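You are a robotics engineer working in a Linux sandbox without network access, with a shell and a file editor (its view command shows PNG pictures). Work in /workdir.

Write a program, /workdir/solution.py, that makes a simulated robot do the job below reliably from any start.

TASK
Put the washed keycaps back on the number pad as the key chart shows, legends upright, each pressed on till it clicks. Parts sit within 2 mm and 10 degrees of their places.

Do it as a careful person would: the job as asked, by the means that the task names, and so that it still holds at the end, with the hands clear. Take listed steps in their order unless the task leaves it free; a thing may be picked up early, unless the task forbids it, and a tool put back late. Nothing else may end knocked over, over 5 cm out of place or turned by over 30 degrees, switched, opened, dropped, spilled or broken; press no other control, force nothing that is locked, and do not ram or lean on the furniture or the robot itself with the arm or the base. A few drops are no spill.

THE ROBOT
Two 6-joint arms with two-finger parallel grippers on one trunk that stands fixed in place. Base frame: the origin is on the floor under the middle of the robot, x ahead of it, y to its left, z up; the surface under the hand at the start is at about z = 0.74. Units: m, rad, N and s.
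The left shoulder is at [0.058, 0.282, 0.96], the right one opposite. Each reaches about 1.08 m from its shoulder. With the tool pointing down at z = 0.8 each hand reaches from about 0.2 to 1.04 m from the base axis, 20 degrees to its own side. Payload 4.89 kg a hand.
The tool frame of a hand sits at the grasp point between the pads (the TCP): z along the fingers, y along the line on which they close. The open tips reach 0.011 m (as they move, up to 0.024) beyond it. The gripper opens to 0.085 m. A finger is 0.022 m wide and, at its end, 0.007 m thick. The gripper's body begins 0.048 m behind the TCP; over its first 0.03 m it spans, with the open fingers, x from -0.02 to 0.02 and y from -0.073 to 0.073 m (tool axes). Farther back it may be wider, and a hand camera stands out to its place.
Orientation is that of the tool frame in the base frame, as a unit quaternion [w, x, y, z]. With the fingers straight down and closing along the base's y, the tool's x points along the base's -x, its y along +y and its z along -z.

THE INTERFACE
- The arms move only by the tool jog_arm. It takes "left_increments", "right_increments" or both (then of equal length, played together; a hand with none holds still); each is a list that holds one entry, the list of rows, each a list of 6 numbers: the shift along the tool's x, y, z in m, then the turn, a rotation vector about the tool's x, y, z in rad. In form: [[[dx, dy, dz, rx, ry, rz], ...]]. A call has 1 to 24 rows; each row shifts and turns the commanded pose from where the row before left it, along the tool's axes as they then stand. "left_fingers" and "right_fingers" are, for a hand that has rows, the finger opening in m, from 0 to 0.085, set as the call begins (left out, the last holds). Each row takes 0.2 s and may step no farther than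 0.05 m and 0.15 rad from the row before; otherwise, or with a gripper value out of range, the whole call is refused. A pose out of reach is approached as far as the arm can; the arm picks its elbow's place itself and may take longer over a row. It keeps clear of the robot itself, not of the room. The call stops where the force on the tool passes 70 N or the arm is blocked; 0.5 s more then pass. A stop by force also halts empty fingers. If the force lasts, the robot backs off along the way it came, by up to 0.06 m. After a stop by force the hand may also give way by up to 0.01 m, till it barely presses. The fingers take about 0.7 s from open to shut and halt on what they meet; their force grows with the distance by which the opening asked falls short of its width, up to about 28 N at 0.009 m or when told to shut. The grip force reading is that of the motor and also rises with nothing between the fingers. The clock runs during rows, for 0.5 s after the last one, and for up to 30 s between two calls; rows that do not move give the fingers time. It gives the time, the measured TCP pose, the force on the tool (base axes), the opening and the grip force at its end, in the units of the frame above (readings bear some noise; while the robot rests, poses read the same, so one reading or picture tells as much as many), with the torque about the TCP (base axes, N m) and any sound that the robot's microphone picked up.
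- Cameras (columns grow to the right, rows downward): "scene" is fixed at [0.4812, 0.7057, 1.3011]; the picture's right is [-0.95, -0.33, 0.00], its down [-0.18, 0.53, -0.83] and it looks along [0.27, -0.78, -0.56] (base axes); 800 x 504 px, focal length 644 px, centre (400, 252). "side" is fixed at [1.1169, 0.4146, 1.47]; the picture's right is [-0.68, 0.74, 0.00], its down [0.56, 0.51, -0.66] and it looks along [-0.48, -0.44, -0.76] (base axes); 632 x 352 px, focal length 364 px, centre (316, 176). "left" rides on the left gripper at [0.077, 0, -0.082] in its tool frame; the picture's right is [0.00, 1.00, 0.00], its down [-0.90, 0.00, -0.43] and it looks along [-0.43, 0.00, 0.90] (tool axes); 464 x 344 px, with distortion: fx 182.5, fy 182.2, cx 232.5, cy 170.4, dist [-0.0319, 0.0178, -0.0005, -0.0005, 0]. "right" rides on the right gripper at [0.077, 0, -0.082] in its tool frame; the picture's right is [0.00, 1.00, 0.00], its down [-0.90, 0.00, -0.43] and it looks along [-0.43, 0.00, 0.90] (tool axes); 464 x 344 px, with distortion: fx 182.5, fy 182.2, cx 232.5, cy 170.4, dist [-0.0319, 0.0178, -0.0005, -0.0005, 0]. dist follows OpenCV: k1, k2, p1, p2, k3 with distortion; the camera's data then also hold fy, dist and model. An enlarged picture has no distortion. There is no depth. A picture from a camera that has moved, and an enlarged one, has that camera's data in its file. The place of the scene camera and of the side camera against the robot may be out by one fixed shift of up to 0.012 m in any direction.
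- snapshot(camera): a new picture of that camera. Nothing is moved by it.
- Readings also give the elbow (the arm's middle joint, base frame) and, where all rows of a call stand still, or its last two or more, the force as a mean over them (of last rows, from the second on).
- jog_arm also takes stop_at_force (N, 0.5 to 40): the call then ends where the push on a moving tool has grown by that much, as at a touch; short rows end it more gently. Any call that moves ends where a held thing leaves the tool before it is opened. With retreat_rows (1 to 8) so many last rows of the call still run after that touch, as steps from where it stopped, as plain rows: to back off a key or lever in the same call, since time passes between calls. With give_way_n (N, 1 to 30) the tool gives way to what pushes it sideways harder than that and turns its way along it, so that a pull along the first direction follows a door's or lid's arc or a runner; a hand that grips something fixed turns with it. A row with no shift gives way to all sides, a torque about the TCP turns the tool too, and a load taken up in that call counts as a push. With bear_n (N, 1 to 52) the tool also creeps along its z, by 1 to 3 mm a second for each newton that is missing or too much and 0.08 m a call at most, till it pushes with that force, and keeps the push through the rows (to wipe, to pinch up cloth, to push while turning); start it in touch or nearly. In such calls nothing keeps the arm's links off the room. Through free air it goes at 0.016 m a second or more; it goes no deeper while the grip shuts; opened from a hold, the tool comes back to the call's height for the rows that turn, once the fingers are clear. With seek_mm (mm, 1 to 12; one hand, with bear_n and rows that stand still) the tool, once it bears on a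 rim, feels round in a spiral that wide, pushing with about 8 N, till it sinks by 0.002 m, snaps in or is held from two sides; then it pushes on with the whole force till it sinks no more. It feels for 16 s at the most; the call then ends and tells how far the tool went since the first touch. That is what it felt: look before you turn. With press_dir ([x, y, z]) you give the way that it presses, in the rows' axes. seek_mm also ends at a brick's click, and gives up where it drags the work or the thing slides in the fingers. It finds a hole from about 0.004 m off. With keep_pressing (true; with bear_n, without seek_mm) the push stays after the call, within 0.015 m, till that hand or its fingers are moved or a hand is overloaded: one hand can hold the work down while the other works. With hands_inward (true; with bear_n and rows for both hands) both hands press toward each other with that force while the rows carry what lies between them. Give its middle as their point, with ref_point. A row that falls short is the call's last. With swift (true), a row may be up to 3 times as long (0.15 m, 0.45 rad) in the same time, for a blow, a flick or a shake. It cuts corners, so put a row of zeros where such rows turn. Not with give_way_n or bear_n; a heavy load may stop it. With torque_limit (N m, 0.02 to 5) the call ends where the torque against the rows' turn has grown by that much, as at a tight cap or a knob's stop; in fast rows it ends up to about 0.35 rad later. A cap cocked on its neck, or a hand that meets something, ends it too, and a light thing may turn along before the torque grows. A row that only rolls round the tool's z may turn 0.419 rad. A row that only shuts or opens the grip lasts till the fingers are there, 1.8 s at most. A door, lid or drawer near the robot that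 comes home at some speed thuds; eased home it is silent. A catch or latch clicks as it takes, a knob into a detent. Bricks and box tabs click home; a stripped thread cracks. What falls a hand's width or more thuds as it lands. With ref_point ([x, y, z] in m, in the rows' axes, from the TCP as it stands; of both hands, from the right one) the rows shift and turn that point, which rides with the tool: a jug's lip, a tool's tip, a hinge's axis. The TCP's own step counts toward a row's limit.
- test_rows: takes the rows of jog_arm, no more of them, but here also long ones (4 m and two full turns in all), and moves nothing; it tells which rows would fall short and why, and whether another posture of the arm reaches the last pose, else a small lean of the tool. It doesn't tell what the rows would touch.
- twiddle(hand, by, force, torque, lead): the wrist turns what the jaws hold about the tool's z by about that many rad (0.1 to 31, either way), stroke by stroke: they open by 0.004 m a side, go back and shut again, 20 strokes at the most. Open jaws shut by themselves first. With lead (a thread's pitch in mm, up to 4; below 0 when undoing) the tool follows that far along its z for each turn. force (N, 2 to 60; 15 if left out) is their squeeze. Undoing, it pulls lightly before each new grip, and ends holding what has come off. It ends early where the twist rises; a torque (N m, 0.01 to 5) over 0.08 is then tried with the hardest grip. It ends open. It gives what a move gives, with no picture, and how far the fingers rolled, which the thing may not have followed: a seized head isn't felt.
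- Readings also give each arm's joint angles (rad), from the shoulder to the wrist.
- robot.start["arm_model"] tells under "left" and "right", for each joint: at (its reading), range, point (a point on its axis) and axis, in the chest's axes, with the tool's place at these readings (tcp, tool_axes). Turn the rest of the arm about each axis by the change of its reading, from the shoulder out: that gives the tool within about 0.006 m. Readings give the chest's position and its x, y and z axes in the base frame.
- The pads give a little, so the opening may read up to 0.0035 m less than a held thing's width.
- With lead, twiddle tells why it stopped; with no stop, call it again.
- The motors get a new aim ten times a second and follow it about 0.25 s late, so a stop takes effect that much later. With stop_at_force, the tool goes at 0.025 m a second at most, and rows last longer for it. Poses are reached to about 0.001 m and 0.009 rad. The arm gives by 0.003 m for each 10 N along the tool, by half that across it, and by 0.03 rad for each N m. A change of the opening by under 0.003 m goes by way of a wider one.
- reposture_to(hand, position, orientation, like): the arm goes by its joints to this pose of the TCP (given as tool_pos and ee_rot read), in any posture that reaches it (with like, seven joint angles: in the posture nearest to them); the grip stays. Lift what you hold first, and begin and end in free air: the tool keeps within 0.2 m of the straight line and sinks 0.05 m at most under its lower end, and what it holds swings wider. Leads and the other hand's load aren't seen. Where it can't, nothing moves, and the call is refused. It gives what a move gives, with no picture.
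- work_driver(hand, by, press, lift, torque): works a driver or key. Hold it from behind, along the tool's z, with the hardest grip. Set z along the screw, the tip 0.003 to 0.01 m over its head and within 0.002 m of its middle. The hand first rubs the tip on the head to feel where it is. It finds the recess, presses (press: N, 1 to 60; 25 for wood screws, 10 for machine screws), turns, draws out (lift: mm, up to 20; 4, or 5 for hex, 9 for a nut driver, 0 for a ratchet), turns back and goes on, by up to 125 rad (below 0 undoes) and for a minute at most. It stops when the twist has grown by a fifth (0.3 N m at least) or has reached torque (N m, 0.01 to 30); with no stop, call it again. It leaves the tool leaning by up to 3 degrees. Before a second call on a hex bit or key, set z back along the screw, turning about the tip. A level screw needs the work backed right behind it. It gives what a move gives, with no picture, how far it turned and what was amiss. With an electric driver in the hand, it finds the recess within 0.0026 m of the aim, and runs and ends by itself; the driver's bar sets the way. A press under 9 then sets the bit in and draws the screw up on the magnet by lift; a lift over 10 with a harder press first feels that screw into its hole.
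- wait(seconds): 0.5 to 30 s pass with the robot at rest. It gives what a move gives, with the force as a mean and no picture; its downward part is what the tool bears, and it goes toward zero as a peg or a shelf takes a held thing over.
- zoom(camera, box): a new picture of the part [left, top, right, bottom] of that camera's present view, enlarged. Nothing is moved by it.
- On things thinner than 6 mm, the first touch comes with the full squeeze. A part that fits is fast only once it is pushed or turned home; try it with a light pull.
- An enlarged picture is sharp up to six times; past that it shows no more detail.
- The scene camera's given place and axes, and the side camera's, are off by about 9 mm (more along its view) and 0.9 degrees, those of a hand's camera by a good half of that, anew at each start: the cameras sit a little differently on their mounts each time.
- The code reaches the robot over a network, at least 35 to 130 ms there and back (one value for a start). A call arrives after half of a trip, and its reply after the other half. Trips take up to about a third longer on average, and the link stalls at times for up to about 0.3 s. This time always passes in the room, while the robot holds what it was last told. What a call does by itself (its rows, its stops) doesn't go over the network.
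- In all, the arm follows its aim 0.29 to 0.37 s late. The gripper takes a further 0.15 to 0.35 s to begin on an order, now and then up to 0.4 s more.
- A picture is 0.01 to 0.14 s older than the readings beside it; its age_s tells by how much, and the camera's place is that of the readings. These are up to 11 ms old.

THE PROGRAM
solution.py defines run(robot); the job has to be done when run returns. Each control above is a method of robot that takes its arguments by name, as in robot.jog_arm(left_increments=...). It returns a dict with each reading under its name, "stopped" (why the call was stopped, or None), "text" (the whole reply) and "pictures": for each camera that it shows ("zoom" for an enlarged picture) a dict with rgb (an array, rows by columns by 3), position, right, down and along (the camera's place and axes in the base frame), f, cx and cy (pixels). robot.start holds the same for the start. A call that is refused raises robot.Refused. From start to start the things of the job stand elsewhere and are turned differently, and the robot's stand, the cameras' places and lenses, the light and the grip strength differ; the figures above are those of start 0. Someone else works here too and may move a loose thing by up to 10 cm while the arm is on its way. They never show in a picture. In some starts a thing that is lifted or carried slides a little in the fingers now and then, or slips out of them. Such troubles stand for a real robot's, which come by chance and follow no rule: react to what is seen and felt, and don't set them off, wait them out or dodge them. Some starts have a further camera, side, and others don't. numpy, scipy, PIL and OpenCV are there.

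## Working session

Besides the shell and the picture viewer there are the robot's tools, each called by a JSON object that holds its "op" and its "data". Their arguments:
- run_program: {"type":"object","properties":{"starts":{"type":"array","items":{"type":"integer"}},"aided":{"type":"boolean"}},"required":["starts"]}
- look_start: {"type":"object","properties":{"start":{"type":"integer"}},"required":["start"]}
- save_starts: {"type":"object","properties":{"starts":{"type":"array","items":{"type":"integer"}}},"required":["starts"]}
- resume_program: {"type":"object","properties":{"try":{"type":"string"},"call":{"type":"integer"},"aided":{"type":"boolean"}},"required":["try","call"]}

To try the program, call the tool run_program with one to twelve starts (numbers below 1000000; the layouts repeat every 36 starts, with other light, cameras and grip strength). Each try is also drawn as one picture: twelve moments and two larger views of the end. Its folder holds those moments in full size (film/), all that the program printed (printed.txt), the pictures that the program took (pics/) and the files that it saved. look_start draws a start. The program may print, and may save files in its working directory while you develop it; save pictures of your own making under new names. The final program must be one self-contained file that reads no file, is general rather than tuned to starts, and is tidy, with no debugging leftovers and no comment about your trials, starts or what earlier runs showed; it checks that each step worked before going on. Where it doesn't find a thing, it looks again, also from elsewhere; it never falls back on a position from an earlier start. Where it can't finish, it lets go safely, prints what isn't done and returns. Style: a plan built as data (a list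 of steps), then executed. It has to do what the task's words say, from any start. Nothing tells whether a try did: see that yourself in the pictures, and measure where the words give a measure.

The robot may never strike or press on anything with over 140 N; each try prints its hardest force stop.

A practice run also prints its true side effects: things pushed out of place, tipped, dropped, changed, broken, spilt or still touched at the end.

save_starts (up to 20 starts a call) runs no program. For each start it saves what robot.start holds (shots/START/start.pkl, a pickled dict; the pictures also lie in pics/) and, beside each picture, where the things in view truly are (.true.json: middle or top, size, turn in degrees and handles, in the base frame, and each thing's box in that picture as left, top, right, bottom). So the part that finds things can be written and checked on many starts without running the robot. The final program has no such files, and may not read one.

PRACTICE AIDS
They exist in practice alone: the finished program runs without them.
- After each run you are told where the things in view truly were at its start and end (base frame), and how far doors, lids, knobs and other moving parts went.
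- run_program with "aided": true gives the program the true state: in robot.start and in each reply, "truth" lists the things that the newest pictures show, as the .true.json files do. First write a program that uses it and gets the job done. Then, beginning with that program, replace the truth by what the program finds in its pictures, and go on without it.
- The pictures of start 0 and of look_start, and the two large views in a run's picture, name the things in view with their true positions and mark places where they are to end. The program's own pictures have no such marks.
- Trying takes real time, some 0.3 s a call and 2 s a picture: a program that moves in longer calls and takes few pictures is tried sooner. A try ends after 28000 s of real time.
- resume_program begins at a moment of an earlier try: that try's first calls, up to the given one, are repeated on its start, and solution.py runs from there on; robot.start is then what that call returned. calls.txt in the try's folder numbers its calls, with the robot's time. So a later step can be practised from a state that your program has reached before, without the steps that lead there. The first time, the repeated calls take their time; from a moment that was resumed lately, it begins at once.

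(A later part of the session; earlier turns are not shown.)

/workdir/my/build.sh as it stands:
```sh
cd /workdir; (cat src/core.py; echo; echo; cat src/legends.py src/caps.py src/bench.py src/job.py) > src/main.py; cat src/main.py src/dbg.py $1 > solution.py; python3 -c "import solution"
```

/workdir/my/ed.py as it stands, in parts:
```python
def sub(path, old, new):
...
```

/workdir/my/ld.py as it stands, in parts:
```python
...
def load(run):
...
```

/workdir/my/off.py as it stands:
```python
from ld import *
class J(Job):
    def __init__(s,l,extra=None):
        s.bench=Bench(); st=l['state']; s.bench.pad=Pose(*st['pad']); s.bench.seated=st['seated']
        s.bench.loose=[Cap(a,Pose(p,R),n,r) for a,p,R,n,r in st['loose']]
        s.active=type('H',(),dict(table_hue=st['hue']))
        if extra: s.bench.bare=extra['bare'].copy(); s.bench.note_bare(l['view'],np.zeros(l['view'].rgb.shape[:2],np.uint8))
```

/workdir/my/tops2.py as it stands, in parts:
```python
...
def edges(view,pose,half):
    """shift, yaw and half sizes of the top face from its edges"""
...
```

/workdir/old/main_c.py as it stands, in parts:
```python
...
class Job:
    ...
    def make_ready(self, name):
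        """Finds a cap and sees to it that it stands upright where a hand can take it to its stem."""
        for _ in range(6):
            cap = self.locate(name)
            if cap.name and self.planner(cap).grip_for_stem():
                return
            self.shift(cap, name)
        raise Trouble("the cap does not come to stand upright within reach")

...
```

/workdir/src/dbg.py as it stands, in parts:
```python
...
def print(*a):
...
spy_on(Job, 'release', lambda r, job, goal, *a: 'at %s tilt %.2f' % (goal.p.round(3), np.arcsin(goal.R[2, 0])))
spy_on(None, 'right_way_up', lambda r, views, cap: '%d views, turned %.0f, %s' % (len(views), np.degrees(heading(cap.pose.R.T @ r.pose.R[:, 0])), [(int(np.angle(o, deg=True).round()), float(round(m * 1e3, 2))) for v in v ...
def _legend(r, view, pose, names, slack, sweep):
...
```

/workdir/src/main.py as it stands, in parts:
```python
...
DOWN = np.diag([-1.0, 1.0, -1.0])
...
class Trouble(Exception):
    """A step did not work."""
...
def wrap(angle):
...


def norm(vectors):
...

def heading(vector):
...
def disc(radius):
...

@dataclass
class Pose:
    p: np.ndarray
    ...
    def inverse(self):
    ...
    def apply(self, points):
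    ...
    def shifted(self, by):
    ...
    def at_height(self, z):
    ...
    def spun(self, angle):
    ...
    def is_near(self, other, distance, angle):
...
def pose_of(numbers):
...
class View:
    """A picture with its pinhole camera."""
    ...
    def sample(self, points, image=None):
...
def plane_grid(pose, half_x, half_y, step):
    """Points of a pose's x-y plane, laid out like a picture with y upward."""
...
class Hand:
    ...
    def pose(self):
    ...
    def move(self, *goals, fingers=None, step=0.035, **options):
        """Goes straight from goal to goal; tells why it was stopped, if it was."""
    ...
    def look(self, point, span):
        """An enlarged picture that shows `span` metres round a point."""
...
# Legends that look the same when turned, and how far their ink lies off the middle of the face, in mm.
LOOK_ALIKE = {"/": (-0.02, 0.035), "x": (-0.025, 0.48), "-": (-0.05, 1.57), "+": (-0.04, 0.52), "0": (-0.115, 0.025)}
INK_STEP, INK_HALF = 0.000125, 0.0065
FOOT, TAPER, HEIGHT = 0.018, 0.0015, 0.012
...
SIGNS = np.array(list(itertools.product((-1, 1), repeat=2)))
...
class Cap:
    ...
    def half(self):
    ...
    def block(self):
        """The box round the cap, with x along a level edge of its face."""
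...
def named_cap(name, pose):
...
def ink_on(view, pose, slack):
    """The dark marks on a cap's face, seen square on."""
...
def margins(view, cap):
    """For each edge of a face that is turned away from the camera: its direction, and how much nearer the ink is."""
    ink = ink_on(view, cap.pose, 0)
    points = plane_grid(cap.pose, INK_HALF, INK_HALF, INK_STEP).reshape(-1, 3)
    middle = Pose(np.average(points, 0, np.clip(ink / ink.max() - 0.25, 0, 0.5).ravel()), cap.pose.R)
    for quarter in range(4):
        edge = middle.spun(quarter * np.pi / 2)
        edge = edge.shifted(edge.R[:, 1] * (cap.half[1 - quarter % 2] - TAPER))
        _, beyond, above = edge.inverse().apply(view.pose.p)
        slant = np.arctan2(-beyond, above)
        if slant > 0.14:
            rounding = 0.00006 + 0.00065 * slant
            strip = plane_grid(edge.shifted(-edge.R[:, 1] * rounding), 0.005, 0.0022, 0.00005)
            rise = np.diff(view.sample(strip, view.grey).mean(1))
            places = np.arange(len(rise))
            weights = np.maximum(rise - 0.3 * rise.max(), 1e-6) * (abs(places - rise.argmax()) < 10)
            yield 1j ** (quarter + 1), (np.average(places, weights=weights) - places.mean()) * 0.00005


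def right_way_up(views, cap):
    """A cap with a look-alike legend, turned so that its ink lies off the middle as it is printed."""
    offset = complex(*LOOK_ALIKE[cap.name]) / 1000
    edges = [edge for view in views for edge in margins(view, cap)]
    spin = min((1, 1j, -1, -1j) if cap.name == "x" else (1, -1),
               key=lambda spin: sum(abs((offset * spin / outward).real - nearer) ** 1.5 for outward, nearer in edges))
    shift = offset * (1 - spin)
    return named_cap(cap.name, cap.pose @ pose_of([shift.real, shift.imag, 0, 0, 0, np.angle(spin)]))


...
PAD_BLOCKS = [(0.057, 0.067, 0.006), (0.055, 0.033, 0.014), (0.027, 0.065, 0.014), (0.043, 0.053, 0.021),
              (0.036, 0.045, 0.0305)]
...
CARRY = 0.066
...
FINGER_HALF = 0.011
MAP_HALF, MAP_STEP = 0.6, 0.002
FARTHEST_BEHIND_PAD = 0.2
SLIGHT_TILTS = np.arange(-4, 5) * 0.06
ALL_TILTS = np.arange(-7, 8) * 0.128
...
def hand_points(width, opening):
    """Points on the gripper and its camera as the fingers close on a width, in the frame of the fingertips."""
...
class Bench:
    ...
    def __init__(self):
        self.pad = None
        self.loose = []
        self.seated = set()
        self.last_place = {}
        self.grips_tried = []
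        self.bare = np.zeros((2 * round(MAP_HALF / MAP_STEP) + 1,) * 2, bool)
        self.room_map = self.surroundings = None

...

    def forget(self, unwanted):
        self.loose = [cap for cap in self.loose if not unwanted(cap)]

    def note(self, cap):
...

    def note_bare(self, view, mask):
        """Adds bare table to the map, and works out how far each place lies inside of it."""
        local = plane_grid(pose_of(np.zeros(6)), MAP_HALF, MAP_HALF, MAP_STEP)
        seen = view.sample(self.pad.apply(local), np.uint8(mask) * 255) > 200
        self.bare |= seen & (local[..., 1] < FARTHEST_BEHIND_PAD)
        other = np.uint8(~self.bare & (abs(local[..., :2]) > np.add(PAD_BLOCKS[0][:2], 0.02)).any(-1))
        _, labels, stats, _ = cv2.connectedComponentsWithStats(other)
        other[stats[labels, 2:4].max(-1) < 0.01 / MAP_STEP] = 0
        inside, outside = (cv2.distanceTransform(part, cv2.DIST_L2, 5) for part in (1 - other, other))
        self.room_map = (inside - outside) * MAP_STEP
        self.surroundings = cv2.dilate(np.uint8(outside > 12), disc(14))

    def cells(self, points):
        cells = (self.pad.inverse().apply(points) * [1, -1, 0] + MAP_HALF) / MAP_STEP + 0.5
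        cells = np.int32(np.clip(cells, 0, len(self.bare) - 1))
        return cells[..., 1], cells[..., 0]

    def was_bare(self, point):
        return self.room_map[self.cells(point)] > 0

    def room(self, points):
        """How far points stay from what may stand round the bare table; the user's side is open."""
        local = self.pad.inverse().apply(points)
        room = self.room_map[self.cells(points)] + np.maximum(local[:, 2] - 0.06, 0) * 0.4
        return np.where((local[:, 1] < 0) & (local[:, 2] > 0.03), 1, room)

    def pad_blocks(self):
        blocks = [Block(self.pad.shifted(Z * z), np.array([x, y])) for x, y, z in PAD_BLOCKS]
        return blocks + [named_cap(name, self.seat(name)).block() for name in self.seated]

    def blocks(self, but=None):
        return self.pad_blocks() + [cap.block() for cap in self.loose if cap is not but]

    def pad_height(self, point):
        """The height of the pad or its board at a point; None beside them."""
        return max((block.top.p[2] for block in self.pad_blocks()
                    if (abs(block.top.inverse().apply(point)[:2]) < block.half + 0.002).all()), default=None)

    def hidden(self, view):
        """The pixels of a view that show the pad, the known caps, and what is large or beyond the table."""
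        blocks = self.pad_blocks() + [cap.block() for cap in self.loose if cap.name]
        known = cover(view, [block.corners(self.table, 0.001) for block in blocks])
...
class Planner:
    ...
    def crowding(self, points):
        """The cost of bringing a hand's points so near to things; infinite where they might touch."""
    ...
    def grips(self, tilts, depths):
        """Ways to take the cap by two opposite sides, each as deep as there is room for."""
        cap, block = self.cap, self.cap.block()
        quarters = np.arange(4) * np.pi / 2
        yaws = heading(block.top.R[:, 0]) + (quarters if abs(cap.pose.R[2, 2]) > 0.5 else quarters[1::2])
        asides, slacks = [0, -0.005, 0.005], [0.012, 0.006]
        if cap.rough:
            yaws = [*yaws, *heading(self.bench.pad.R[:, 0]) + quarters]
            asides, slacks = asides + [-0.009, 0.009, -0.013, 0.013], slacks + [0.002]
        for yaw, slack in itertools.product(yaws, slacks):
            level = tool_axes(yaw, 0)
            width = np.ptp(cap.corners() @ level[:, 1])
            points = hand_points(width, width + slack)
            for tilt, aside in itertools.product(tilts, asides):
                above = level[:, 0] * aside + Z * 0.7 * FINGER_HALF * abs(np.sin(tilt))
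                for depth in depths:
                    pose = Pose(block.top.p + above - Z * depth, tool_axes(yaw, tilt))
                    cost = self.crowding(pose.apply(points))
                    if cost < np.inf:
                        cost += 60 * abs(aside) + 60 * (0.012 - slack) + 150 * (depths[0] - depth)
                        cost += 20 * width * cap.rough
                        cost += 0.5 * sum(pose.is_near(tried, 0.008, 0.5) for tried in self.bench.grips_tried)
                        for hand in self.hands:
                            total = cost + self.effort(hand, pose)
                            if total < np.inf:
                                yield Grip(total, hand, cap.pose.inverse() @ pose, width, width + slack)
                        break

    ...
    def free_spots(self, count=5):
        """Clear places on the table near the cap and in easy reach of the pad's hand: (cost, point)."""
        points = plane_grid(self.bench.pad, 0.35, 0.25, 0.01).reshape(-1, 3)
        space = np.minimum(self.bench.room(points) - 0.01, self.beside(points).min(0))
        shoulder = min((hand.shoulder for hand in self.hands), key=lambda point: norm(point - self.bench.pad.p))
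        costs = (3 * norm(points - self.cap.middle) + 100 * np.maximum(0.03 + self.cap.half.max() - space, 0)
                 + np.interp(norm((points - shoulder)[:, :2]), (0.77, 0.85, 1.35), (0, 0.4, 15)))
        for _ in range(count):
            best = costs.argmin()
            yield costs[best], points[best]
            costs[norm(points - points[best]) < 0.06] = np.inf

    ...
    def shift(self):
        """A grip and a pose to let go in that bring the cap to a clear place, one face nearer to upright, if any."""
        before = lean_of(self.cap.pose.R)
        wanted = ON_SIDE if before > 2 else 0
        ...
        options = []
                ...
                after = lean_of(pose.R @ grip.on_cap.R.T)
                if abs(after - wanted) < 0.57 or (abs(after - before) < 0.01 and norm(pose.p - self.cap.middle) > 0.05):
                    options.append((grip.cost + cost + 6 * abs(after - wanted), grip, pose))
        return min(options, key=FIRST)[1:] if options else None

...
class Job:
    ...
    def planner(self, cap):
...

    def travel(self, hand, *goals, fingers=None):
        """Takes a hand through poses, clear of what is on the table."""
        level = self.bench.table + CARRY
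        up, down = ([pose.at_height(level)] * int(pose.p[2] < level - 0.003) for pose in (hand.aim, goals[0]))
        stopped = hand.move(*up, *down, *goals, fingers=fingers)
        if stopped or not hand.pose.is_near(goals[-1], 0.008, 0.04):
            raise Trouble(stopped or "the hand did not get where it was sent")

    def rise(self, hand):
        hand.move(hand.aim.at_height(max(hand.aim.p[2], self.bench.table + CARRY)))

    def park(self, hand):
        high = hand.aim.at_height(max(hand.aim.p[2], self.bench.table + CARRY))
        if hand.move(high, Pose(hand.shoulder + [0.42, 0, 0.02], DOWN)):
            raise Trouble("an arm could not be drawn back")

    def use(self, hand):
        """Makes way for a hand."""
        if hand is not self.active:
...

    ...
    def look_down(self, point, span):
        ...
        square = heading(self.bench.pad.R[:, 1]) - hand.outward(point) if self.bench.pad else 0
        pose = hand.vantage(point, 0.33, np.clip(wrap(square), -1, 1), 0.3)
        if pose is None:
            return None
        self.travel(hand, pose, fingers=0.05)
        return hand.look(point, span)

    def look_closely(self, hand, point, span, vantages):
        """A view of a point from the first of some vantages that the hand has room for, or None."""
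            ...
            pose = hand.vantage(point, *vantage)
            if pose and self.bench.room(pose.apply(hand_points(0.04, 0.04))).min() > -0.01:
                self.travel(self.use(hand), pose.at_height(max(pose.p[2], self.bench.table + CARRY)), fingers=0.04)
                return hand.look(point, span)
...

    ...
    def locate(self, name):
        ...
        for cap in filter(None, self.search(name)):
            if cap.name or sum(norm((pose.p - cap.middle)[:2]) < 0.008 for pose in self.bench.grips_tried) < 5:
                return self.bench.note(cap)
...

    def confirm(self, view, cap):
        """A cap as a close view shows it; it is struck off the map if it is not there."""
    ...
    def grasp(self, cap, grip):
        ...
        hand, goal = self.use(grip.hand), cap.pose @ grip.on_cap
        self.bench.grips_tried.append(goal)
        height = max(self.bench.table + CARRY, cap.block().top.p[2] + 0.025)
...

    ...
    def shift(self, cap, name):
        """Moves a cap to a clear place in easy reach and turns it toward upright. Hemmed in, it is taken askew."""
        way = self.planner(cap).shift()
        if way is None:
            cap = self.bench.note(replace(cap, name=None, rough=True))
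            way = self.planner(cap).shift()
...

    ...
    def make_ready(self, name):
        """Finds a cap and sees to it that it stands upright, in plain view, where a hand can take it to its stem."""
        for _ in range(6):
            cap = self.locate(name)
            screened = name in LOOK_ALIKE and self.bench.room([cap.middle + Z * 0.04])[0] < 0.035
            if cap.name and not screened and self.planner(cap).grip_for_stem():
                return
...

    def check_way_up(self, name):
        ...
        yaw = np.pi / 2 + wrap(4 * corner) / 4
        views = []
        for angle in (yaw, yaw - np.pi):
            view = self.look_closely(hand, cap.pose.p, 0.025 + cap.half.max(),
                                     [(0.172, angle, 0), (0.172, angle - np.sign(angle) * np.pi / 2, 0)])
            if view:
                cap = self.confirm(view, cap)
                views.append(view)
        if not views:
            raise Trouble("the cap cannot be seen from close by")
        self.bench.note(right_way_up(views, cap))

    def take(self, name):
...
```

View /workdir/my/o.png

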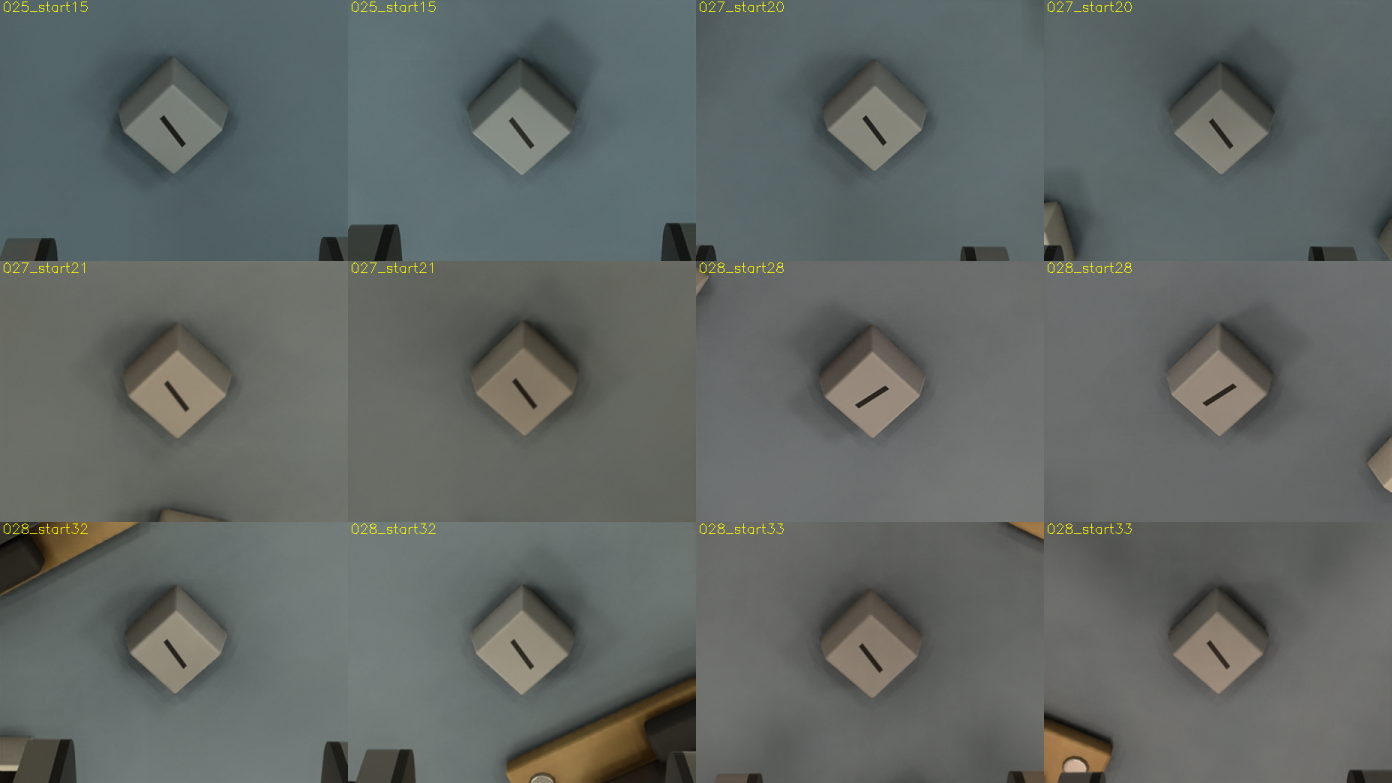

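```bash
cd /workdir/my; cat > t10.py <<'E'
from off import *
import main
D=pickle.load(open('wayup.pkl','rb'))
S=[]
for run,name,c,yaw,pics in D:
    views=[View({**p,'rgb':cv2.imdecode(p['rgb'],1)},Pose(*q)) for p,q in pics]
    cap=named_cap(name,Pose(c[1],c[2]))
    k=round(wrap(np.radians(yaw)-heading(c[2][:,0]))/(np.pi/2)); spin=1j**k
    off=complex(*LOOK_ALIKE[name])/1000; sh=off*(1-spin)
    S.append((run,named_cap(name,cap.pose@pose_of([sh.real,sh.imag,0,0,0,k*np.pi/2])),views,yaw))
def margins2(view,cap,w=(.5,.5,0),thr=.3,gam=1,rnd=.00065,mode=0):
    ink = ink_on(view, cap.pose, 0)
    points = plane_grid(cap.pose, INK_HALF, INK_HALF, INK_STEP).reshape(-1, 3)
    middle = Pose(np.average(points, 0, np.clip(ink / ink.max() - 0.25, 0, 0.5).ravel()), cap.pose.R)
    img=np.float32((np.float32(view.rgb)**gam)@np.float32(w))
    for quarter in range(4):
        edge = middle.spun(quarter * np.pi / 2)
        edge = edge.shifted(edge.R[:, 1] * (cap.half[1 - quarter % 2] - TAPER))
        _, beyond, above = edge.inverse().apply(view.pose.p)
        slant = np.arctan2(-beyond, above)
        if slant > 0.14:
            rounding = 0.00006 + 0.00065 * slant
            strip = plane_grid(edge.shifted(-edge.R[:, 1] * rounding), 0.005, 0.0022, 0.00005)
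            rise = np.diff(view.sample(strip, img).mean(1))
            places = np.arange(len(rise))
            weights = np.maximum(rise - thr * rise.max(), 1e-6) * (abs(places - rise.argmax()) < 10)
            yield 1j ** (quarter + 1), (np.average(places, weights=weights) - places.mean()) * 0.00005+(.00065-rnd)*(slant-.32),slant
def est(cap,views,**k):
    E=[e for v in views for e in margins2(v,cap,**k)]
    A=np.array([[o.real,o.imag,1] for o,m,s in E]+[[0,0,.1]]);b=np.array([m for o,m,s in E]+[0])*1e3
    return np.linalg.lstsq(A,b,rcond=None)[0],E
if __name__=='__main__':
  for k in [{},dict(w=(1,0,0)),dict(w=(1,0,-.7)),dict(w=(1,0,-1)),dict(thr=.1),dict(thr=.6),dict(gam=2.2),dict(gam=.3),dict(rnd=.0004),dict(rnd=.0009)]:
    for name in '/0':
        R=np.array([est(cap,v,**k)[0] for run,cap,v,y in S if cap.name==name])
        u=np.array(LOOK_ALIKE[name]);ev=R[:,:2]@u/(u@u)
        print(k,name,len(R),R.mean(0),R.std(0),'ev',np.sort(ev)[:6].round(2),(ev.mean()/ev.std()).round(2))
  for run,cap,v,y in S:
    if cap.name=='/':
        r,E=est(cap,v); res=r[:2]-LOOK_ALIKE['/']
        print(run,y,(r*1e3).round(),'world res',(cap.pose.R[:2,:2]@res*1e3).round(),np.round([s for o,m,s in E],2))
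E
python3 t10.py
```

```text
{} / 39 [-0.016   0.0291  0.0042] [0.0264 0.0168 0.0167] ev [-0.1  -0.08  0.11  0.18  0.22  0.28] 1.78
{} 0 35 [-0.1182  0.0205 -0.0274] [0.0188 0.0106 0.0155] ev [0.54 0.73 0.83 0.86 0.87 0.9 ] 6.53
{'w': (1, 0, 0)} / 39 [-0.016   0.0291  0.0032] [0.026  0.0163 0.0165] ev [-0.06 -0.05  0.12  0.2   0.21  0.29] 1.82
{'w': (1, 0, 0)} 0 35 [-0.118   0.0204 -0.0282] [0.0186 0.0105 0.0155] ev [0.54 0.74 0.83 0.87 0.87 0.9 ] 6.63
{'w': (1, 0, -0.7)} / 39 [-0.0167  0.0285 -0.0027] [0.0234 0.0135 0.0159] ev [0.07 0.08 0.17 0.25 0.28 0.31] 2.08
{'w': (1, 0, -0.7)} 0 35 [-0.1172  0.0206 -0.0328] [0.017  0.0097 0.016 ] ev [0.61 0.76 0.82 0.85 0.87 0.89] 7.22
{'w': (1, 0, -1)} / 39 [-0.0196  0.0245 -0.0292] [0.0183 0.0107 0.0202] ev [-0.73  0.32  0.33  0.43  0.52  0.56] 2.27
{'w': (1, 0, -1)} 0 35 [-0.1145  0.0202 -0.0538] [0.0135 0.0068 0.0194] ev [0.73 0.79 0.8  0.84 0.84 0.87] 8.78
{'thr': 0.1} / 39 [-0.0137  0.0322  0.0146] [0.0326 0.0229 0.0178] ev [-0.43 -0.37 -0.22 -0.12  0.13  0.32] 1.39
{'thr': 0.1} 0 35 [-0.1196  0.0206 -0.0211] [0.0219 0.0147 0.0159] ev [0.49 0.67 0.84 0.87 0.87 0.88] 5.66
{'thr': 0.6} / 39 [-0.0164  0.0281 -0.0021] [0.0232 0.0138 0.0158] ev [0.03 0.13 0.16 0.24 0.31 0.34] 2.1
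{'thr': 0.6} 0 35 [-0.1173  0.0204 -0.0317] [0.017  0.009  0.0154] ev [0.59 0.76 0.83 0.86 0.88 0.89] 7.21
{'gam': 2.2} / 39 [-0.0151  0.0329  0.032 ] [0.0322 0.0226 0.0201] ev [-0.42 -0.21 -0.11  0.02  0.31  0.32] 1.49
{'gam': 2.2} 0 35 [-0.1198  0.0204  0.0081] [0.0237 0.0163 0.0184] ev [0.4  0.66 0.82 0.83 0.86 0.87] 5.21
{'gam': 0.3} / 39 [-0.016   0.0271 -0.0118] [0.0248 0.0151 0.0166] ev [-0.31 -0.02  0.1   0.16  0.24  0.26] 1.77
{'gam': 0.3} 0 35 [-0.1176  0.0203 -0.049 ] [0.0166 0.0084 0.0169] ev [0.63 0.77 0.83 0.85 0.88 0.9 ] 7.43
{'rnd': 0.0004} / 39 [-0.0144  0.0309  0.0144] [0.0284 0.018  0.0165] ev [-0.11 -0.1   0.12  0.16  0.34  0.35] 1.83
{'rnd': 0.0004} 0 35 [-0.1179  0.022  -0.0096] [0.0202 0.0133 0.0152] ev [0.54 0.66 0.72 0.88 0.89 0.9 ] 6.22
{'rnd': 0.0009} / 39 [-0.0175  0.0274 -0.006 ] [0.0261 0.0172 0.0173] ev [-0.25 -0.1  -0.04  0.09  0.12  0.2 ] 1.66
{'rnd': 0.0009} 0 35 [-0.1185  0.0189 -0.0452] [0.0196 0.0098 0.016 ] ev [0.54 0.74 0.75 0.78 0.86 0.9 ] 6.19
021_start1 -53.0 [28. 26.  0.] world res [ 21. -44.] [0.4  0.34]
021_start10 174.0 [-128.   14.   51.] world res [109.   9.] [0.36 0.37 0.37 0.37]
021_start11 -178.0 [-13.  46.   1.] world res [ -6. -11.] [0.37 0.37 0.36 0.37]
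021_start13 -60.0 [-3. 22. 22.] world res [ -3. -22.] [0.36 0.36 0.37 0.37]
021_start5 -69.0 [11. 19. -9.] world res [ -4. -34.] [0.41 0.36 0.33 0.4 ]
021_start7 1.0 [-12.  14.   7.] world res [  8. -21.] [0.36 0.37 0.37 0.35]
021_start8 -108.0 [-18.  52.  11.] world res [16. -8.] [0.38 0.36 0.36 0.37]
021_start9 -108.0 [-15.  49. -23.] world res [11. -9.] [0.37 0.37 0.38 0.37]
024_start15 31.0 [-19.  -2. -24.] world res [ 20. -31.] [0.36 0.37 0.37 0.37]
024_start16 -40.0 [-2. 31.  4.] world res [ 11. -14.] [0.34 0.37 0.35 0.37]
024_start17 -37.0 [13. 23. 16.] world res [ 18. -30.] [0.35 0.36 0.35 0.36]
024_start19 -22.0 [ 8. 27. -3.] world res [ 23. -18.] [0.36 0.35 0.36 0.35]
024_start23 -78.0 [ 1. 53.  6.] world res [ 22. -17.] [0.34 0.35 0.35 0.34]
024_start25 -118.0 [-18.  35.  15.] world res [-0. -1.] [0.36 0.35 0.35 0.36]
025_start12 96.0 [-46.   8.  15.] world res [ 29. -23.] [0.36 0.37 0.37 0.38]
025_start15 31.0 [ 12.   3. -33.] world res [ 44. -11.] [0.36 0.37 0.38 0.38]
025_start16 -40.0 [-4. 35.  8.] world res [ 12. -10.] [0.35 0.37 0.35 0.36]
025_start17 -37.0 [ 8. 21. 19.] world res [ 14. -29.] [0.35 0.36 0.35 0.36]
025_start22 -20.0 [-17.  26.   2.] world res [-0. -9.] [0.37 0.38 0.37 0.37]
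025_start24 172.0 [-25.  34.   0.] world res [5. 0.] [0.37 0.37 0.37 0.37]
025_start3 -156.0 [-47.  22.  -9.] world res [20. 22.] [0.38 0.38 0.38 0.37]
025_start7 1.0 [-2. 19. 27.] world res [ 19. -16.] [0.36 0.37 0.37 0.36]
027_start1 -56.0 [ -4.  41. -36.] world res [ 14. -10.] [0.46 0.27 0.29 0.48]
027_start10 174.0 [-49.  18.  28.] world res [31. 14.] [0.37 0.37 0.37 0.37]
027_start12 96.0 [-44.  13.  16.] world res [ 24. -22.] [0.37 0.38 0.37 0.38]
027_start14 152.0 [-39.  29.   2.] world res [20. -4.] [0.36 0.35 0.36 0.36]
027_start18 -125.0 [-10.  57.   8.] world res [ 13. -21.] [0.36 0.35 0.36 0.36]
027_start20 31.0 [-12.  -2.   1.] world res [ 26. -28.] [0.37 0.36 0.37 0.37]
027_start21 -159.0 [-30.  67.  12.] world res [ 21. -26.] [0.37 0.36 0.36 0.36]
027_start5 -69.0 [ 2. 39. -2.] world res [ 11. -19.] [0.4  0.35 0.33 0.4 ]
028_start26 -34.0 [  9.  35. -21.] world res [ 23. -16.] [0.4  0.21 0.33 0.49]
028_start28 -34.0 [ 3. 43. 17.] world res [23. -7.] [0.36 0.35 0.36 0.35]
028_start29 -136.0 [-33.  38.   6.] world res [11.  7.] [0.36 0.36 0.36 0.36]
028_start30 163.0 [-33.  34.  -7.] world res [13. -3.] [0.36 0.37 0.37 0.35]
028_start31 -122.0 [-28.  48.  15.] world res [15. -0.] [0.36 0.36 0.36 0.36]
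028_start32 16.0 [-1. -5.  6.] world res [ 30. -33.] [0.34 0.35 0.35 0.34]
028_start33 -109.0 [-22.  48.   8.] world res [13. -2.] [0.34 0.34 0.34 0.34]
028_start34 127.0 [-45.  17.  19.] world res [29. -9.] [0.35 0.35 0.35 0.35]
028_start35 -79.0 [  3.  40. -10.] world res [ 10. -21.] [0.36 0.34 0.36 0.35]/workdir/my/t10.py:14: RuntimeWarning: invalid value encountered in divide
  middle = Pose(np.average(points, 0, np.clip(ink / ink.max() - 0.25, 0, 0.5).ravel()), cap.pose.R)
```

```bash
cd /workdir/my; cat > t11.py <<'E'
from t10 import *
import t10
for k in [dict(w=(1,0,-1),thr=.6),dict(w=(1,0,-1),gam=.1),dict(w=(1,0,-1),gam=.1,thr=.6),dict(w=(1,0,-1),gam=.5,thr=.5),dict(w=(1,0,-.9),thr=.5),dict(w=(1,0,-1),thr=.5,rnd=.0005),dict(w=(1,0,-1),thr=.5,rnd=.0008)]:
    for name in '/0x':
        Q=[(run,est(cap,v,**k)[0]) for run,cap,v,y in S if cap.name==name and run not in('021_start1',)]
        R=np.array([q[1] for q in Q])
        u=np.array(LOOK_ALIKE[name]);ev=R[:,:2]@u/(u@u)
        print(k,name,len(R),np.median(R,0),R.std(0),'ev',np.sort(ev)[:6].round(2),(ev.mean()/ev.std()).round(2),Q[ev.argmin()][0])
E
python3 t11.py 2>&1 | cut -c1-220
```

```text
{'w': (1, 0, -1), 'thr': 0.6} / 38 [-0.0178  0.0264 -0.0272] [0.016  0.0083 0.0199] ev [0.28 0.47 0.47 0.52 0.52 0.52] 3.59 021_start13
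{'w': (1, 0, -1), 'thr': 0.6} 0 34 [-0.1149  0.021  -0.0528] [0.0139 0.0065 0.0197] ev [0.7  0.79 0.79 0.83 0.85 0.86] 8.54 021_start9
{'w': (1, 0, -1), 'thr': 0.6} x 37 [-0.019   0.5231 -0.0217] [0.0088 0.0092 0.0191] ev [1.05 1.06 1.06 1.06 1.06 1.06] 56.33 024_start23
{'w': (1, 0, -1), 'gam': 0.1} / 38 [-0.0245  0.0129 -0.1232] [0.0278 0.0217 0.0339] ev [-1.12 -0.53 -0.33 -0.23 -0.1  -0.06] 0.93 027_start1
{'w': (1, 0, -1), 'gam': 0.1} 0 34 [-0.1112  0.0213 -0.2131] [0.0233 0.0204 0.0343] ev [0.57 0.67 0.68 0.75 0.77 0.78] 4.86 027_start1
{'w': (1, 0, -1), 'gam': 0.1} x 37 [-0.0128  0.5206 -0.1206] [0.0286 0.0344 0.031 ] ev [0.93 0.95 1.   1.   1.02 1.02] 15.25 025_start22
{'w': (1, 0, -1), 'gam': 0.1, 'thr': 0.6} / 38 [-0.0162  0.0186 -0.1639] [0.0226 0.0166 0.0378] ev [-0.09 -0.05 -0.03 -0.02  0.18  0.26] 1.63 021_start5
{'w': (1, 0, -1), 'gam': 0.1, 'thr': 0.6} 0 34 [-0.119   0.02   -0.2321] [0.017  0.0094 0.0288] ev [0.67 0.76 0.81 0.83 0.83 0.84] 6.99 027_start1
{'w': (1, 0, -1), 'gam': 0.1, 'thr': 0.6} x 37 [-0.016   0.5203 -0.1557] [0.0213 0.0232 0.0367] ev [0.95 1.02 1.03 1.04 1.04 1.05] 22.57 025_start22
{'w': (1, 0, -1), 'gam': 0.5, 'thr': 0.5} / 38 [-0.0211  0.0171 -0.0877] [0.0204 0.0142 0.0229] ev [-0.49 -0.13  0.05  0.21  0.3   0.32] 1.66 027_start1
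{'w': (1, 0, -1), 'gam': 0.5, 'thr': 0.5} 0 34 [-0.1136  0.018  -0.1529] [0.0223 0.0179 0.0263] ev [0.47 0.72 0.74 0.74 0.79 0.8 ] 5.14 027_start1
{'w': (1, 0, -1), 'gam': 0.5, 'thr': 0.5} x 37 [-0.0162  0.5224 -0.087 ] [0.0183 0.0226 0.0212] ev [0.98 0.98 1.02 1.05 1.05 1.05] 23.1 028_start35
{'w': (1, 0, -0.9), 'thr': 0.5} / 38 [-0.0171  0.0276 -0.0123] [0.0181 0.0095 0.0168] ev [0.28 0.37 0.39 0.49 0.52 0.54] 3.06 025_start15
{'w': (1, 0, -0.9), 'thr': 0.5} 0 34 [-0.1172  0.0197 -0.0418] [0.0151 0.0077 0.0175] ev [0.67 0.8  0.81 0.84 0.87 0.88] 8.05 021_start9
{'w': (1, 0, -0.9), 'thr': 0.5} x 37 [-0.0207  0.5198 -0.0053] [0.009  0.01   0.0166] ev [1.05 1.05 1.06 1.06 1.06 1.06] 51.39 027_start12
{'w': (1, 0, -1), 'thr': 0.5, 'rnd': 0.0005} / 38 [-0.0176  0.0264 -0.0208] [0.0175 0.0085 0.0195] ev [0.27 0.51 0.52 0.53 0.54 0.55] 3.58 021_start13
{'w': (1, 0, -1), 'thr': 0.5, 'rnd': 0.0005} 0 34 [-0.1138  0.022  -0.0431] [0.0139 0.0076 0.0195] ev [0.72 0.83 0.83 0.84 0.84 0.85] 8.67 021_start9
{'w': (1, 0, -1), 'thr': 0.5, 'rnd': 0.0005} x 37 [-0.0199  0.5226 -0.0176] [0.0122 0.011  0.0188] ev [1.04 1.05 1.06 1.06 1.06 1.06] 46.9 024_start23
{'w': (1, 0, -1), 'thr': 0.5, 'rnd': 0.0008} / 38 [-0.0192  0.0246 -0.0336] [0.0156 0.009  0.0203] ev [0.3  0.32 0.4  0.52 0.53 0.55] 3.45 021_start13
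{'w': (1, 0, -1), 'thr': 0.5, 'rnd': 0.0008} 0 34 [-0.1154  0.0176 -0.0628] [0.0146 0.0072 0.0199] ev [0.71 0.74 0.75 0.83 0.85 0.87] 8.02 021_start9
{'w': (1, 0, -1), 'thr': 0.5, 'rnd': 0.0008} x 37 [-0.0201  0.5212 -0.0262] [0.0079 0.0089 0.0194] ev [1.04 1.05 1.05 1.05 1.06 1.06] 58.79 024_start23
```

```bash
cd /workdir/my; cp ../src/main.py ../old/main_d.py; cat > t11.py <<'E'
from t10 import *
for name in '-+':
    R=np.array([est(cap,v,w=(1,0,-1),thr=.6)[0] for run,cap,v,y in S if cap.name==name]);print(name,len(R),np.nanmedian(R,0),np.nanstd(R,0))
E
python3 t11.py; cat > e.py <<'E'
from ed import sub
# way up
sub('legends.py','''LOOK_ALIKE = {"/": (-0.02, 0.035), "x": (-0.025, 0.48), "-": (-0.05, 1.57), "+": (-0.04, 0.52), "0": (-0.115, 0.025)}''',
'''LOOK_ALIKE = {"/": (-0.012, 0.028), "x": (-0.02, 0.52), "-": (-0.07, 1.57), "+": (-0.03, 0.55), "0": (-0.115, 0.02)}''')
sub('caps.py','''    middle = Pose(np.average(points, 0, np.clip(ink / ink.max() - 0.25, 0, 0.5).ravel()), cap.pose.R)
''','''    middle = Pose(np.average(points, 0, np.clip(ink / ink.max() - 0.25, 0, 0.5).ravel()), cap.pose.R)
    warmth = np.float32(view.rgb) @ np.float32([1, 0, -1])
''')
sub('caps.py','0.00006 + 0.00065','0.00003 + 0.00065')
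sub('caps.py','view.sample(strip, view.grey)','view.sample(strip, warmth)')
sub('caps.py','rise - 0.3 * rise.max()','rise - 0.6 * rise.max()')
sub('caps.py','def right_way_up(views, cap):','def right_way_up(edges, cap):')
sub('caps.py','''    edges = [edge for view in views for edge in margins(view, cap)]
    spin = min((1, 1j, -1, -1j) if cap.name == "x" else (1, -1),
               key=lambda spin: sum(abs((offset * spin / outward).real - nearer) ** 1.5 for outward, nearer in edges))
''','''    seen = sum(outward * nearer for outward, nearer in edges.items()) / 2
    spin = min((1, 1j, -1, -1j) if cap.name == "x" else (1, -1), key=lambda spin: abs(offset * spin - seen))
    if len(edges) < 4 or abs(offset * spin - seen) > 0.00005 + 0.2 * abs(offset):
        return None
''')
sub('caps.py','turned so that its ink lies off the middle as it is printed."""','turned so that its ink lies off the middle as printed; None if it cannot be."""')
sub('job.py','''        views = []
        for angle in (yaw, yaw - np.pi):
            view = self.look_closely(hand, cap.pose.p, 0.025 + cap.half.max(),
                                     [(0.172, angle, 0), (0.172, angle - np.sign(angle) * np.pi / 2, 0)])
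            if view:
                cap = self.confirm(view, cap)
                views.append(view)
        if not views:
            raise Trouble("the cap cannot be seen from close by")
        self.bench.note(right_way_up(views, cap))
''','''        edges = {}
        for angle in (yaw, yaw - np.pi):
            view = self.look_closely(hand, cap.pose.p, 0.025 + cap.half.max(), [(0.172, angle, 0)])
            if view:
                cap = self.confirm(view, cap)
                edges.update(margins(view, cap))
        turned = right_way_up(edges, cap)
        if turned is None:
            self.shift(cap, name)
            raise Trouble("the edges of the cap were not in plain view where it stood")
        self.bench.note(turned)
''')
sub('job.py','''            screened = name in LOOK_ALIKE and self.bench.room([cap.middle + Z * 0.04])[0] < 0.035
            if cap.name and not screened and self''','''            if cap.name and self''')
sub('job.py','stands upright, in plain view, where','stands upright where')
# room
sub('bench.py','FARTHEST_BEHIND_PAD = 0.2\n','LANE = 0.07\n')
sub('bench.py','self.room_map = self.surroundings = None','self.foot_room = self.head_room = self.surroundings = None')
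s=open('../src/bench.py').read()
a=s.index('    def note_bare'); b=s.index('    def cells')
s=s[:a]+'''    def note_bare(self, view, mask):
        """Adds bare table to the map, and works out how far each place is from what lies or stands on the rest."""
        local = plane_grid(pose_of(np.zeros(6)), MAP_HALF, MAP_HALF, MAP_STEP)
        self.bare |= view.sample(self.pad.apply(local), np.uint8(mask) * 255) > 200
        other = longer_than(0.01, ~self.bare & (abs(local[..., :2]) > np.add(PAD_BLOCKS[0][:2], 0.02)).any(-1))
        over_table = cv2.erode(np.uint8(self.bare), disc(8)).any(0)
        standing = longer_than(0.1, other & over_table & (local[..., 1] > LANE + 0.04))
        standing = np.maximum.accumulate(standing[::-1])[::-1]
        self.foot_room, self.head_room = distance_from(other | standing), distance_from(standing) - 0.015
        self.surroundings = cv2.dilate(cv2.erode(other, np.ones((25, 25))), np.ones((29, 29)))

'''+s[b:]
a=s.index('    def was_bare'); b=s.index('    def pad_blocks')
s=s[:a]+'''    def was_bare(self, point):
        return self.foot_room[self.cells(point)] > 0

    def footing(self, points):
        """Where things would stand that reach up to some points; tall things, like the chart, lean back."""
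        heights = points[..., 2:] - self.table
        return points - self.pad.R[:, 1] * 0.5 * heights * (heights > 0.06)

    def room(self, points):
        """How far points stay from what lies round the bare table and from what stands behind the pad."""
        cells = self.cells(self.footing(points))
        return np.where(points[:, 2] < self.table + 0.03, self.foot_room[cells], self.head_room[cells])

    def in_lane(self, pose):
        """A hand's pose drawn straight toward the user, if need be, to where it can turn and go sideways."""
        if self.pad is None:
            return pose
        behind = self.pad.inverse().apply(self.footing(pose.p))[1] - LANE
        return pose.shifted(-self.pad.R[:, 1] * max(behind, 0))

    def raised(self, pose):
        return pose.at_height(max(pose.p[2], self.table + CARRY))

'''+s[b:]
s=s.replace('''@dataclass
class Grip:''','''def bite(cap, pose):
    """The area of a cap's side that a finger covers, in square mm."""
    side = cv2.convexHull(np.float32(pose.inverse().apply(cap.corners())[:, ::2] * 1000))
    finger = cv2.convexHull(np.float32((SIGNS - [0, 1]) * FINGER_HALF * 1000))
    return cv2.intersectConvexConvex(side, finger)[0]


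def longer_than(length, mask):
    """The parts of a mask on the map that are of some length."""
    _, labels, stats, _ = cv2.connectedComponentsWithStats(np.uint8(mask))
    return np.uint8(mask) & (stats[:, 2:4].max(1) * MAP_STEP >= length)[labels]


def distance_from(mask):
    """How far each place on the map is from a mask; below zero inside of it."""
    outside, inside = (cv2.distanceTransform(np.uint8(mask == value), cv2.DIST_L2, 5) for value in (0, 1))
    return (outside - inside) * MAP_STEP


@dataclass
class Grip:''')
open('../src/bench.py','w').write(s)
sub('bench.py','''                    cost = self.crowding(pose.apply(points))
                    if cost < np.inf:
''','''                    if not cap.rough and bite(cap, pose) < 36:
                        break
                    cost = self.crowding(pose.apply(points))
                    if cost < np.inf:
''')
sub('bench.py','pose.is_near(tried, 0.008, 0.5) for tried in self.bench.grips_tried)','pose.is_near(other, 0.008, 0.5) for other in tried)')
sub('bench.py','cap, block = self.cap, self.cap.block()','cap, block, tried = self.cap, self.cap.block(), self.bench.tried_on(self.cap)')
sub('bench.py','''    def forget(self, unwanted):''','''    def tried_on(self, cap):
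        """The poses in which a cap was gripped at before, where it now is."""
        return [pose for place, pose in self.grips_tried if norm((place - cap.middle)[:2]) < 0.006]

    def forget(self, unwanted):''')
sub('job.py','sum(norm((pose.p - cap.middle)[:2]) < 0.008 for pose in self.bench.grips_tried) < 5','len(self.bench.tried_on(cap)) < 6')
sub('job.py','self.bench.grips_tried.append(goal)','self.bench.grips_tried.append((cap.middle, goal))')
sub('job.py','''        way = self.planner(cap).shift()
        if way is None:
            cap =''','''        way = self.planner(cap).shift() if len(self.bench.tried_on(cap)) < 2 else None
        if way is None:
            cap =''')
sub('bench.py','plane_grid(self.bench.pad, 0.35, 0.25, 0.01)','plane_grid(self.bench.pad @ pose_of([0, -0.08, 0, 0, 0, 0]), 0.35, 0.18, 0.01)')
sub('bench.py','''                if abs(after - wanted) < 0.57 or (abs(after - before) < 0.01 and norm(pose.p - self.cap.middle) > 0.05):
''','''                moved = abs(after - before) < 0.01 and norm(pose.p - self.cap.middle) > 0.05
                if moved or abs(after - wanted) < 0.57 < abs(before - wanted):
''')
# travel
s=open('../src/job.py').read()
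a=s.index('    def travel'); b=s.index('    def use(')
s=s[:a]+'''    def travel(self, hand, *goals, fingers=None):
        """Takes a hand through poses, over what is on the table and round what stands behind the pad."""
        first, last = self.bench.raised(hand.aim), self.bench.raised(goals[-1])
        way = [hand.aim, first, *map(self.bench.in_lane, (first, *goals[:-1], last)), last]
        corners = [pose for before, pose in zip(way, way[1:])
                   if not any(pose.is_near(other, 0.003, 0.02) for other in (before, goals[-1]))]
        stopped = hand.move(*corners, goals[-1], fingers=fingers)
        if stopped or not hand.pose.is_near(goals[-1], 0.008, 0.04):
            raise Trouble(stopped or "the hand did not get where it was sent")

    def rise(self, hand):
        hand.move(self.bench.raised(hand.aim))

    def park(self, hand):
        self.travel(hand, Pose(hand.shoulder + [0.42, 0, 0.02], DOWN))

'''+s[b:]
open('../src/job.py','w').write(s)
sub('job.py','''np.clip(wrap(square), -1, 1), 0.3)
        if pose is None:
            return None
        self.travel(hand, pose, fingers=0.05)
        return hand.look(point, span)''','''np.clip(wrap(square), -1, 1), 0.36)
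        if pose is None:
            return None
        self.travel(hand, self.bench.in_lane(pose), fingers=0.05)
        return hand.look(point + hand.aim.p - pose.p, span)''')
sub('job.py','''            if pose and self.bench.room(pose.apply(hand_points(0.04, 0.04))).min() > -0.01:
                self.travel(self.use(hand), pose.at_height(max(pose.p[2], self.bench.table + CARRY)), fingers=0.04)''',
'''            if pose and self.bench.room(self.bench.raised(pose).apply(hand_points(0.04, 0.04))).min() > -0.01:
                self.travel(self.use(hand), self.bench.raised(pose), fingers=0.04)''')
sub('dbg.py','''lambda r, views, cap: '%d views, turned %.0f, %s' % (len(views), np.degrees(heading(cap.pose.R.T @ r.pose.R[:, 0])), [(int(np.angle(o, deg=True).round()), float(round(m * 1e3, 2))) for v in views for o, m in margins(v, r)]))''',
'''lambda r, edges, cap: '%s %d edges, turned %s, seen %s' % (cap.name, len(edges), r and round(np.degrees(heading(cap.pose.R.T @ r.pose.R[:, 0]))), np.round(sum(o * m for o, m in edges.items()) * 500, 3)))''')
E
python3 e.py && sh build.sh; grep -n "room_map" ../src/main.py; cat mc.py; cat t5.py
```

```text
- 38 [-0.0923  1.5685 -0.0222] [0.0192 0.0174 0.0191]
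+ 36 [-0.0367  0.5698 -0.0432] [0.0095 0.012  0.0264]
690:        self.room_map = self.surroundings = None
724:        self.room_map = (inside - outside) * MAP_STEP
733:        return self.room_map[self.cells(point)] > 0
738:        room = self.room_map[self.cells(points)] + np.maximum(local[:, 2] - 0.06, 0) * 0.4
from off import *
import time
log,extra=load('021_start7')
l=[x for x in log if x['state']['pad']][-1]
j=J(l,extra); b=j.bench
st=pickle.load(open('/workdir/shots/7/start.pkl','rb'))
R=type('R',(),dict(start=st))
hands=[Hand(R,s) for s in ('left','right')]
print(b.pad.p, len(b.seated))
def status(cap):
    b.loose=[c for c in b.loose if c is not cap]+[cap]
    if cap.name and Planner(b,hands,hands[0],cap).grip_for_stem(): return 'direct'
    if Planner(b,hands,hands[0],cap).shift(): return 'shift'
    c=replace(cap,name=None,rough=True); b.loose[-1]=c
    r=Planner(b,hands,hands[0],c).shift(); b.loose[-1]=cap
    return 'askew' if r else 'NONE'
if __name__=='__main__':
    b.loose=[]
    print('start19', status(named_cap('1',pose_of([b.pad.p[0]+0.086,b.pad.p[1]-0.01,b.table+HEIGHT,0,0,np.radians(-135)]))))
    rng=np.random.default_rng(0); C=Counter(); t=time.time()
    while time.time()-t<240:
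        name=rng.choice(['1','1','0']); att=rng.integers(4)
        A=turn(Z*rng.uniform(-3.14,3.14))@([np.eye(3)]+TUMBLED)[att]
        cap=named_cap(name,Pose(np.zeros(3),A))
        if att: cap.name=None
        side=rng.integers(4); d=turn(Z*side*np.pi/2)@X; n=b.pad.R@d; half=abs(d[:2])@PAD_BLOCKS[0][:2]
        gap=rng.uniform(0,0.012)
        p=b.pad.p+n*(half+gap-(cap.corners()@n).min())+np.cross(Z,n)*rng.uniform(-.055,.055)-Z*cap.corners()[:,2].min()
        cap.pose=Pose(p,A); b.loose=[]
        s=status(cap); C[name,int(att),s]+=1
        if s=='NONE': print(name,att,'side',side,'gap %.1f'%(gap*1e3),'yaw %.0f'%np.degrees(heading(cap.block().top.R[:,0])))
    for k in sorted(C): print(*k,C[k])
from off import *
import time
log,extra=load('024_start16')
st=pickle.load(open('/workdir/shots/16/start.pkl','rb')); R=type('R',(),dict(start=st))
hands=[Hand(R,s) for s in ('left','right')]
l=[x for x in log if x['n']==190][0]
j=J(l,extra); b=j.bench
b.bare[:200]=False; b.note_bare(l['view'],np.zeros(l['view'].rgb.shape[:2],np.uint8))
b.forget(lambda c: not c.name)
print([(c.name,c.middle[:2].round(2).tolist()) for c in b.loose])
for yaw in range(0,360,90):
    A=turn(Z*np.radians(yaw))@TUMBLED[0]; cap=Cap((1,1),Pose(np.zeros(3),A)); cap.pose=Pose(np.array([.89,.25,b.table])-Z*cap.corners()[:,2].min(),A)
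    P=Planner(b,hands,hands[0],cap); t=time.time()
    if yaw==0:
        print([(round(c,1),p[:2].round(2).tolist()) for c,p in P.free_spots()])
        for h in hands: print(h.side,[(round(float(np.arcsin(p.R[2,0])),2),round(float(c),1)) for c,p in P.releases(h,ALL_TILTS)])
    print(yaw,'grip tilts',sorted({(g.hand.side[0],round(float(np.arcsin((cap.pose@g.on_cap).R[2,0])),1)) for g in P.grips(ALL_TILTS,np.arange(0.015, 0.002, -0.0015))}))
    g,p=P.shift(); print('  ->',g.cost,p.p,np.degrees(lean_of(p.R@g.on_cap.R.T)),time.time()-t)/workdir/my/t10.py:14: RuntimeWarning: invalid value encountered in divide
  middle = Pose(np.average(points, 0, np.clip(ink / ink.max() - 0.25, 0, 0.5).ravel()), cap.pose.R)
Traceback (most recent call last):
  File "/workdir/my/e.py", line 3, in <module>
    sub('legends.py','''LOOK_ALIKE = {"/": (-0.02, 0.035), "x": (-0.025, 0.48), "-": (-0.05, 1.57), "+": (-0.04, 0.52), "0": (-0.115, 0.025)}''',
    ~~~^^^^^^^^^^^^^^^^^^^^^^^^^^^^^^^^^^^^^^^^^^^^^^^^^^^^^^^^^^^^^^^^^^^^^^^^^^^^^^^^^^^^^^^^^^^^^^^^^^^^^^^^^^^^^^^^^^^^^^^^^^^^^^^^^^^^^^^^^^
  File "/workdir/my/ed.py", line 3, in sub
    assert s.count(old)==1, (path, s.count(old), old[:80])
           ^^^^^^^^^^^^^^^
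AssertionError: ('legends.py', 0, 'LOOK_ALIKE = {"/": (-0.02, 0.035), "x": (-0.025, 0.48), "-": (-0.05, 1.57), "+":')
```

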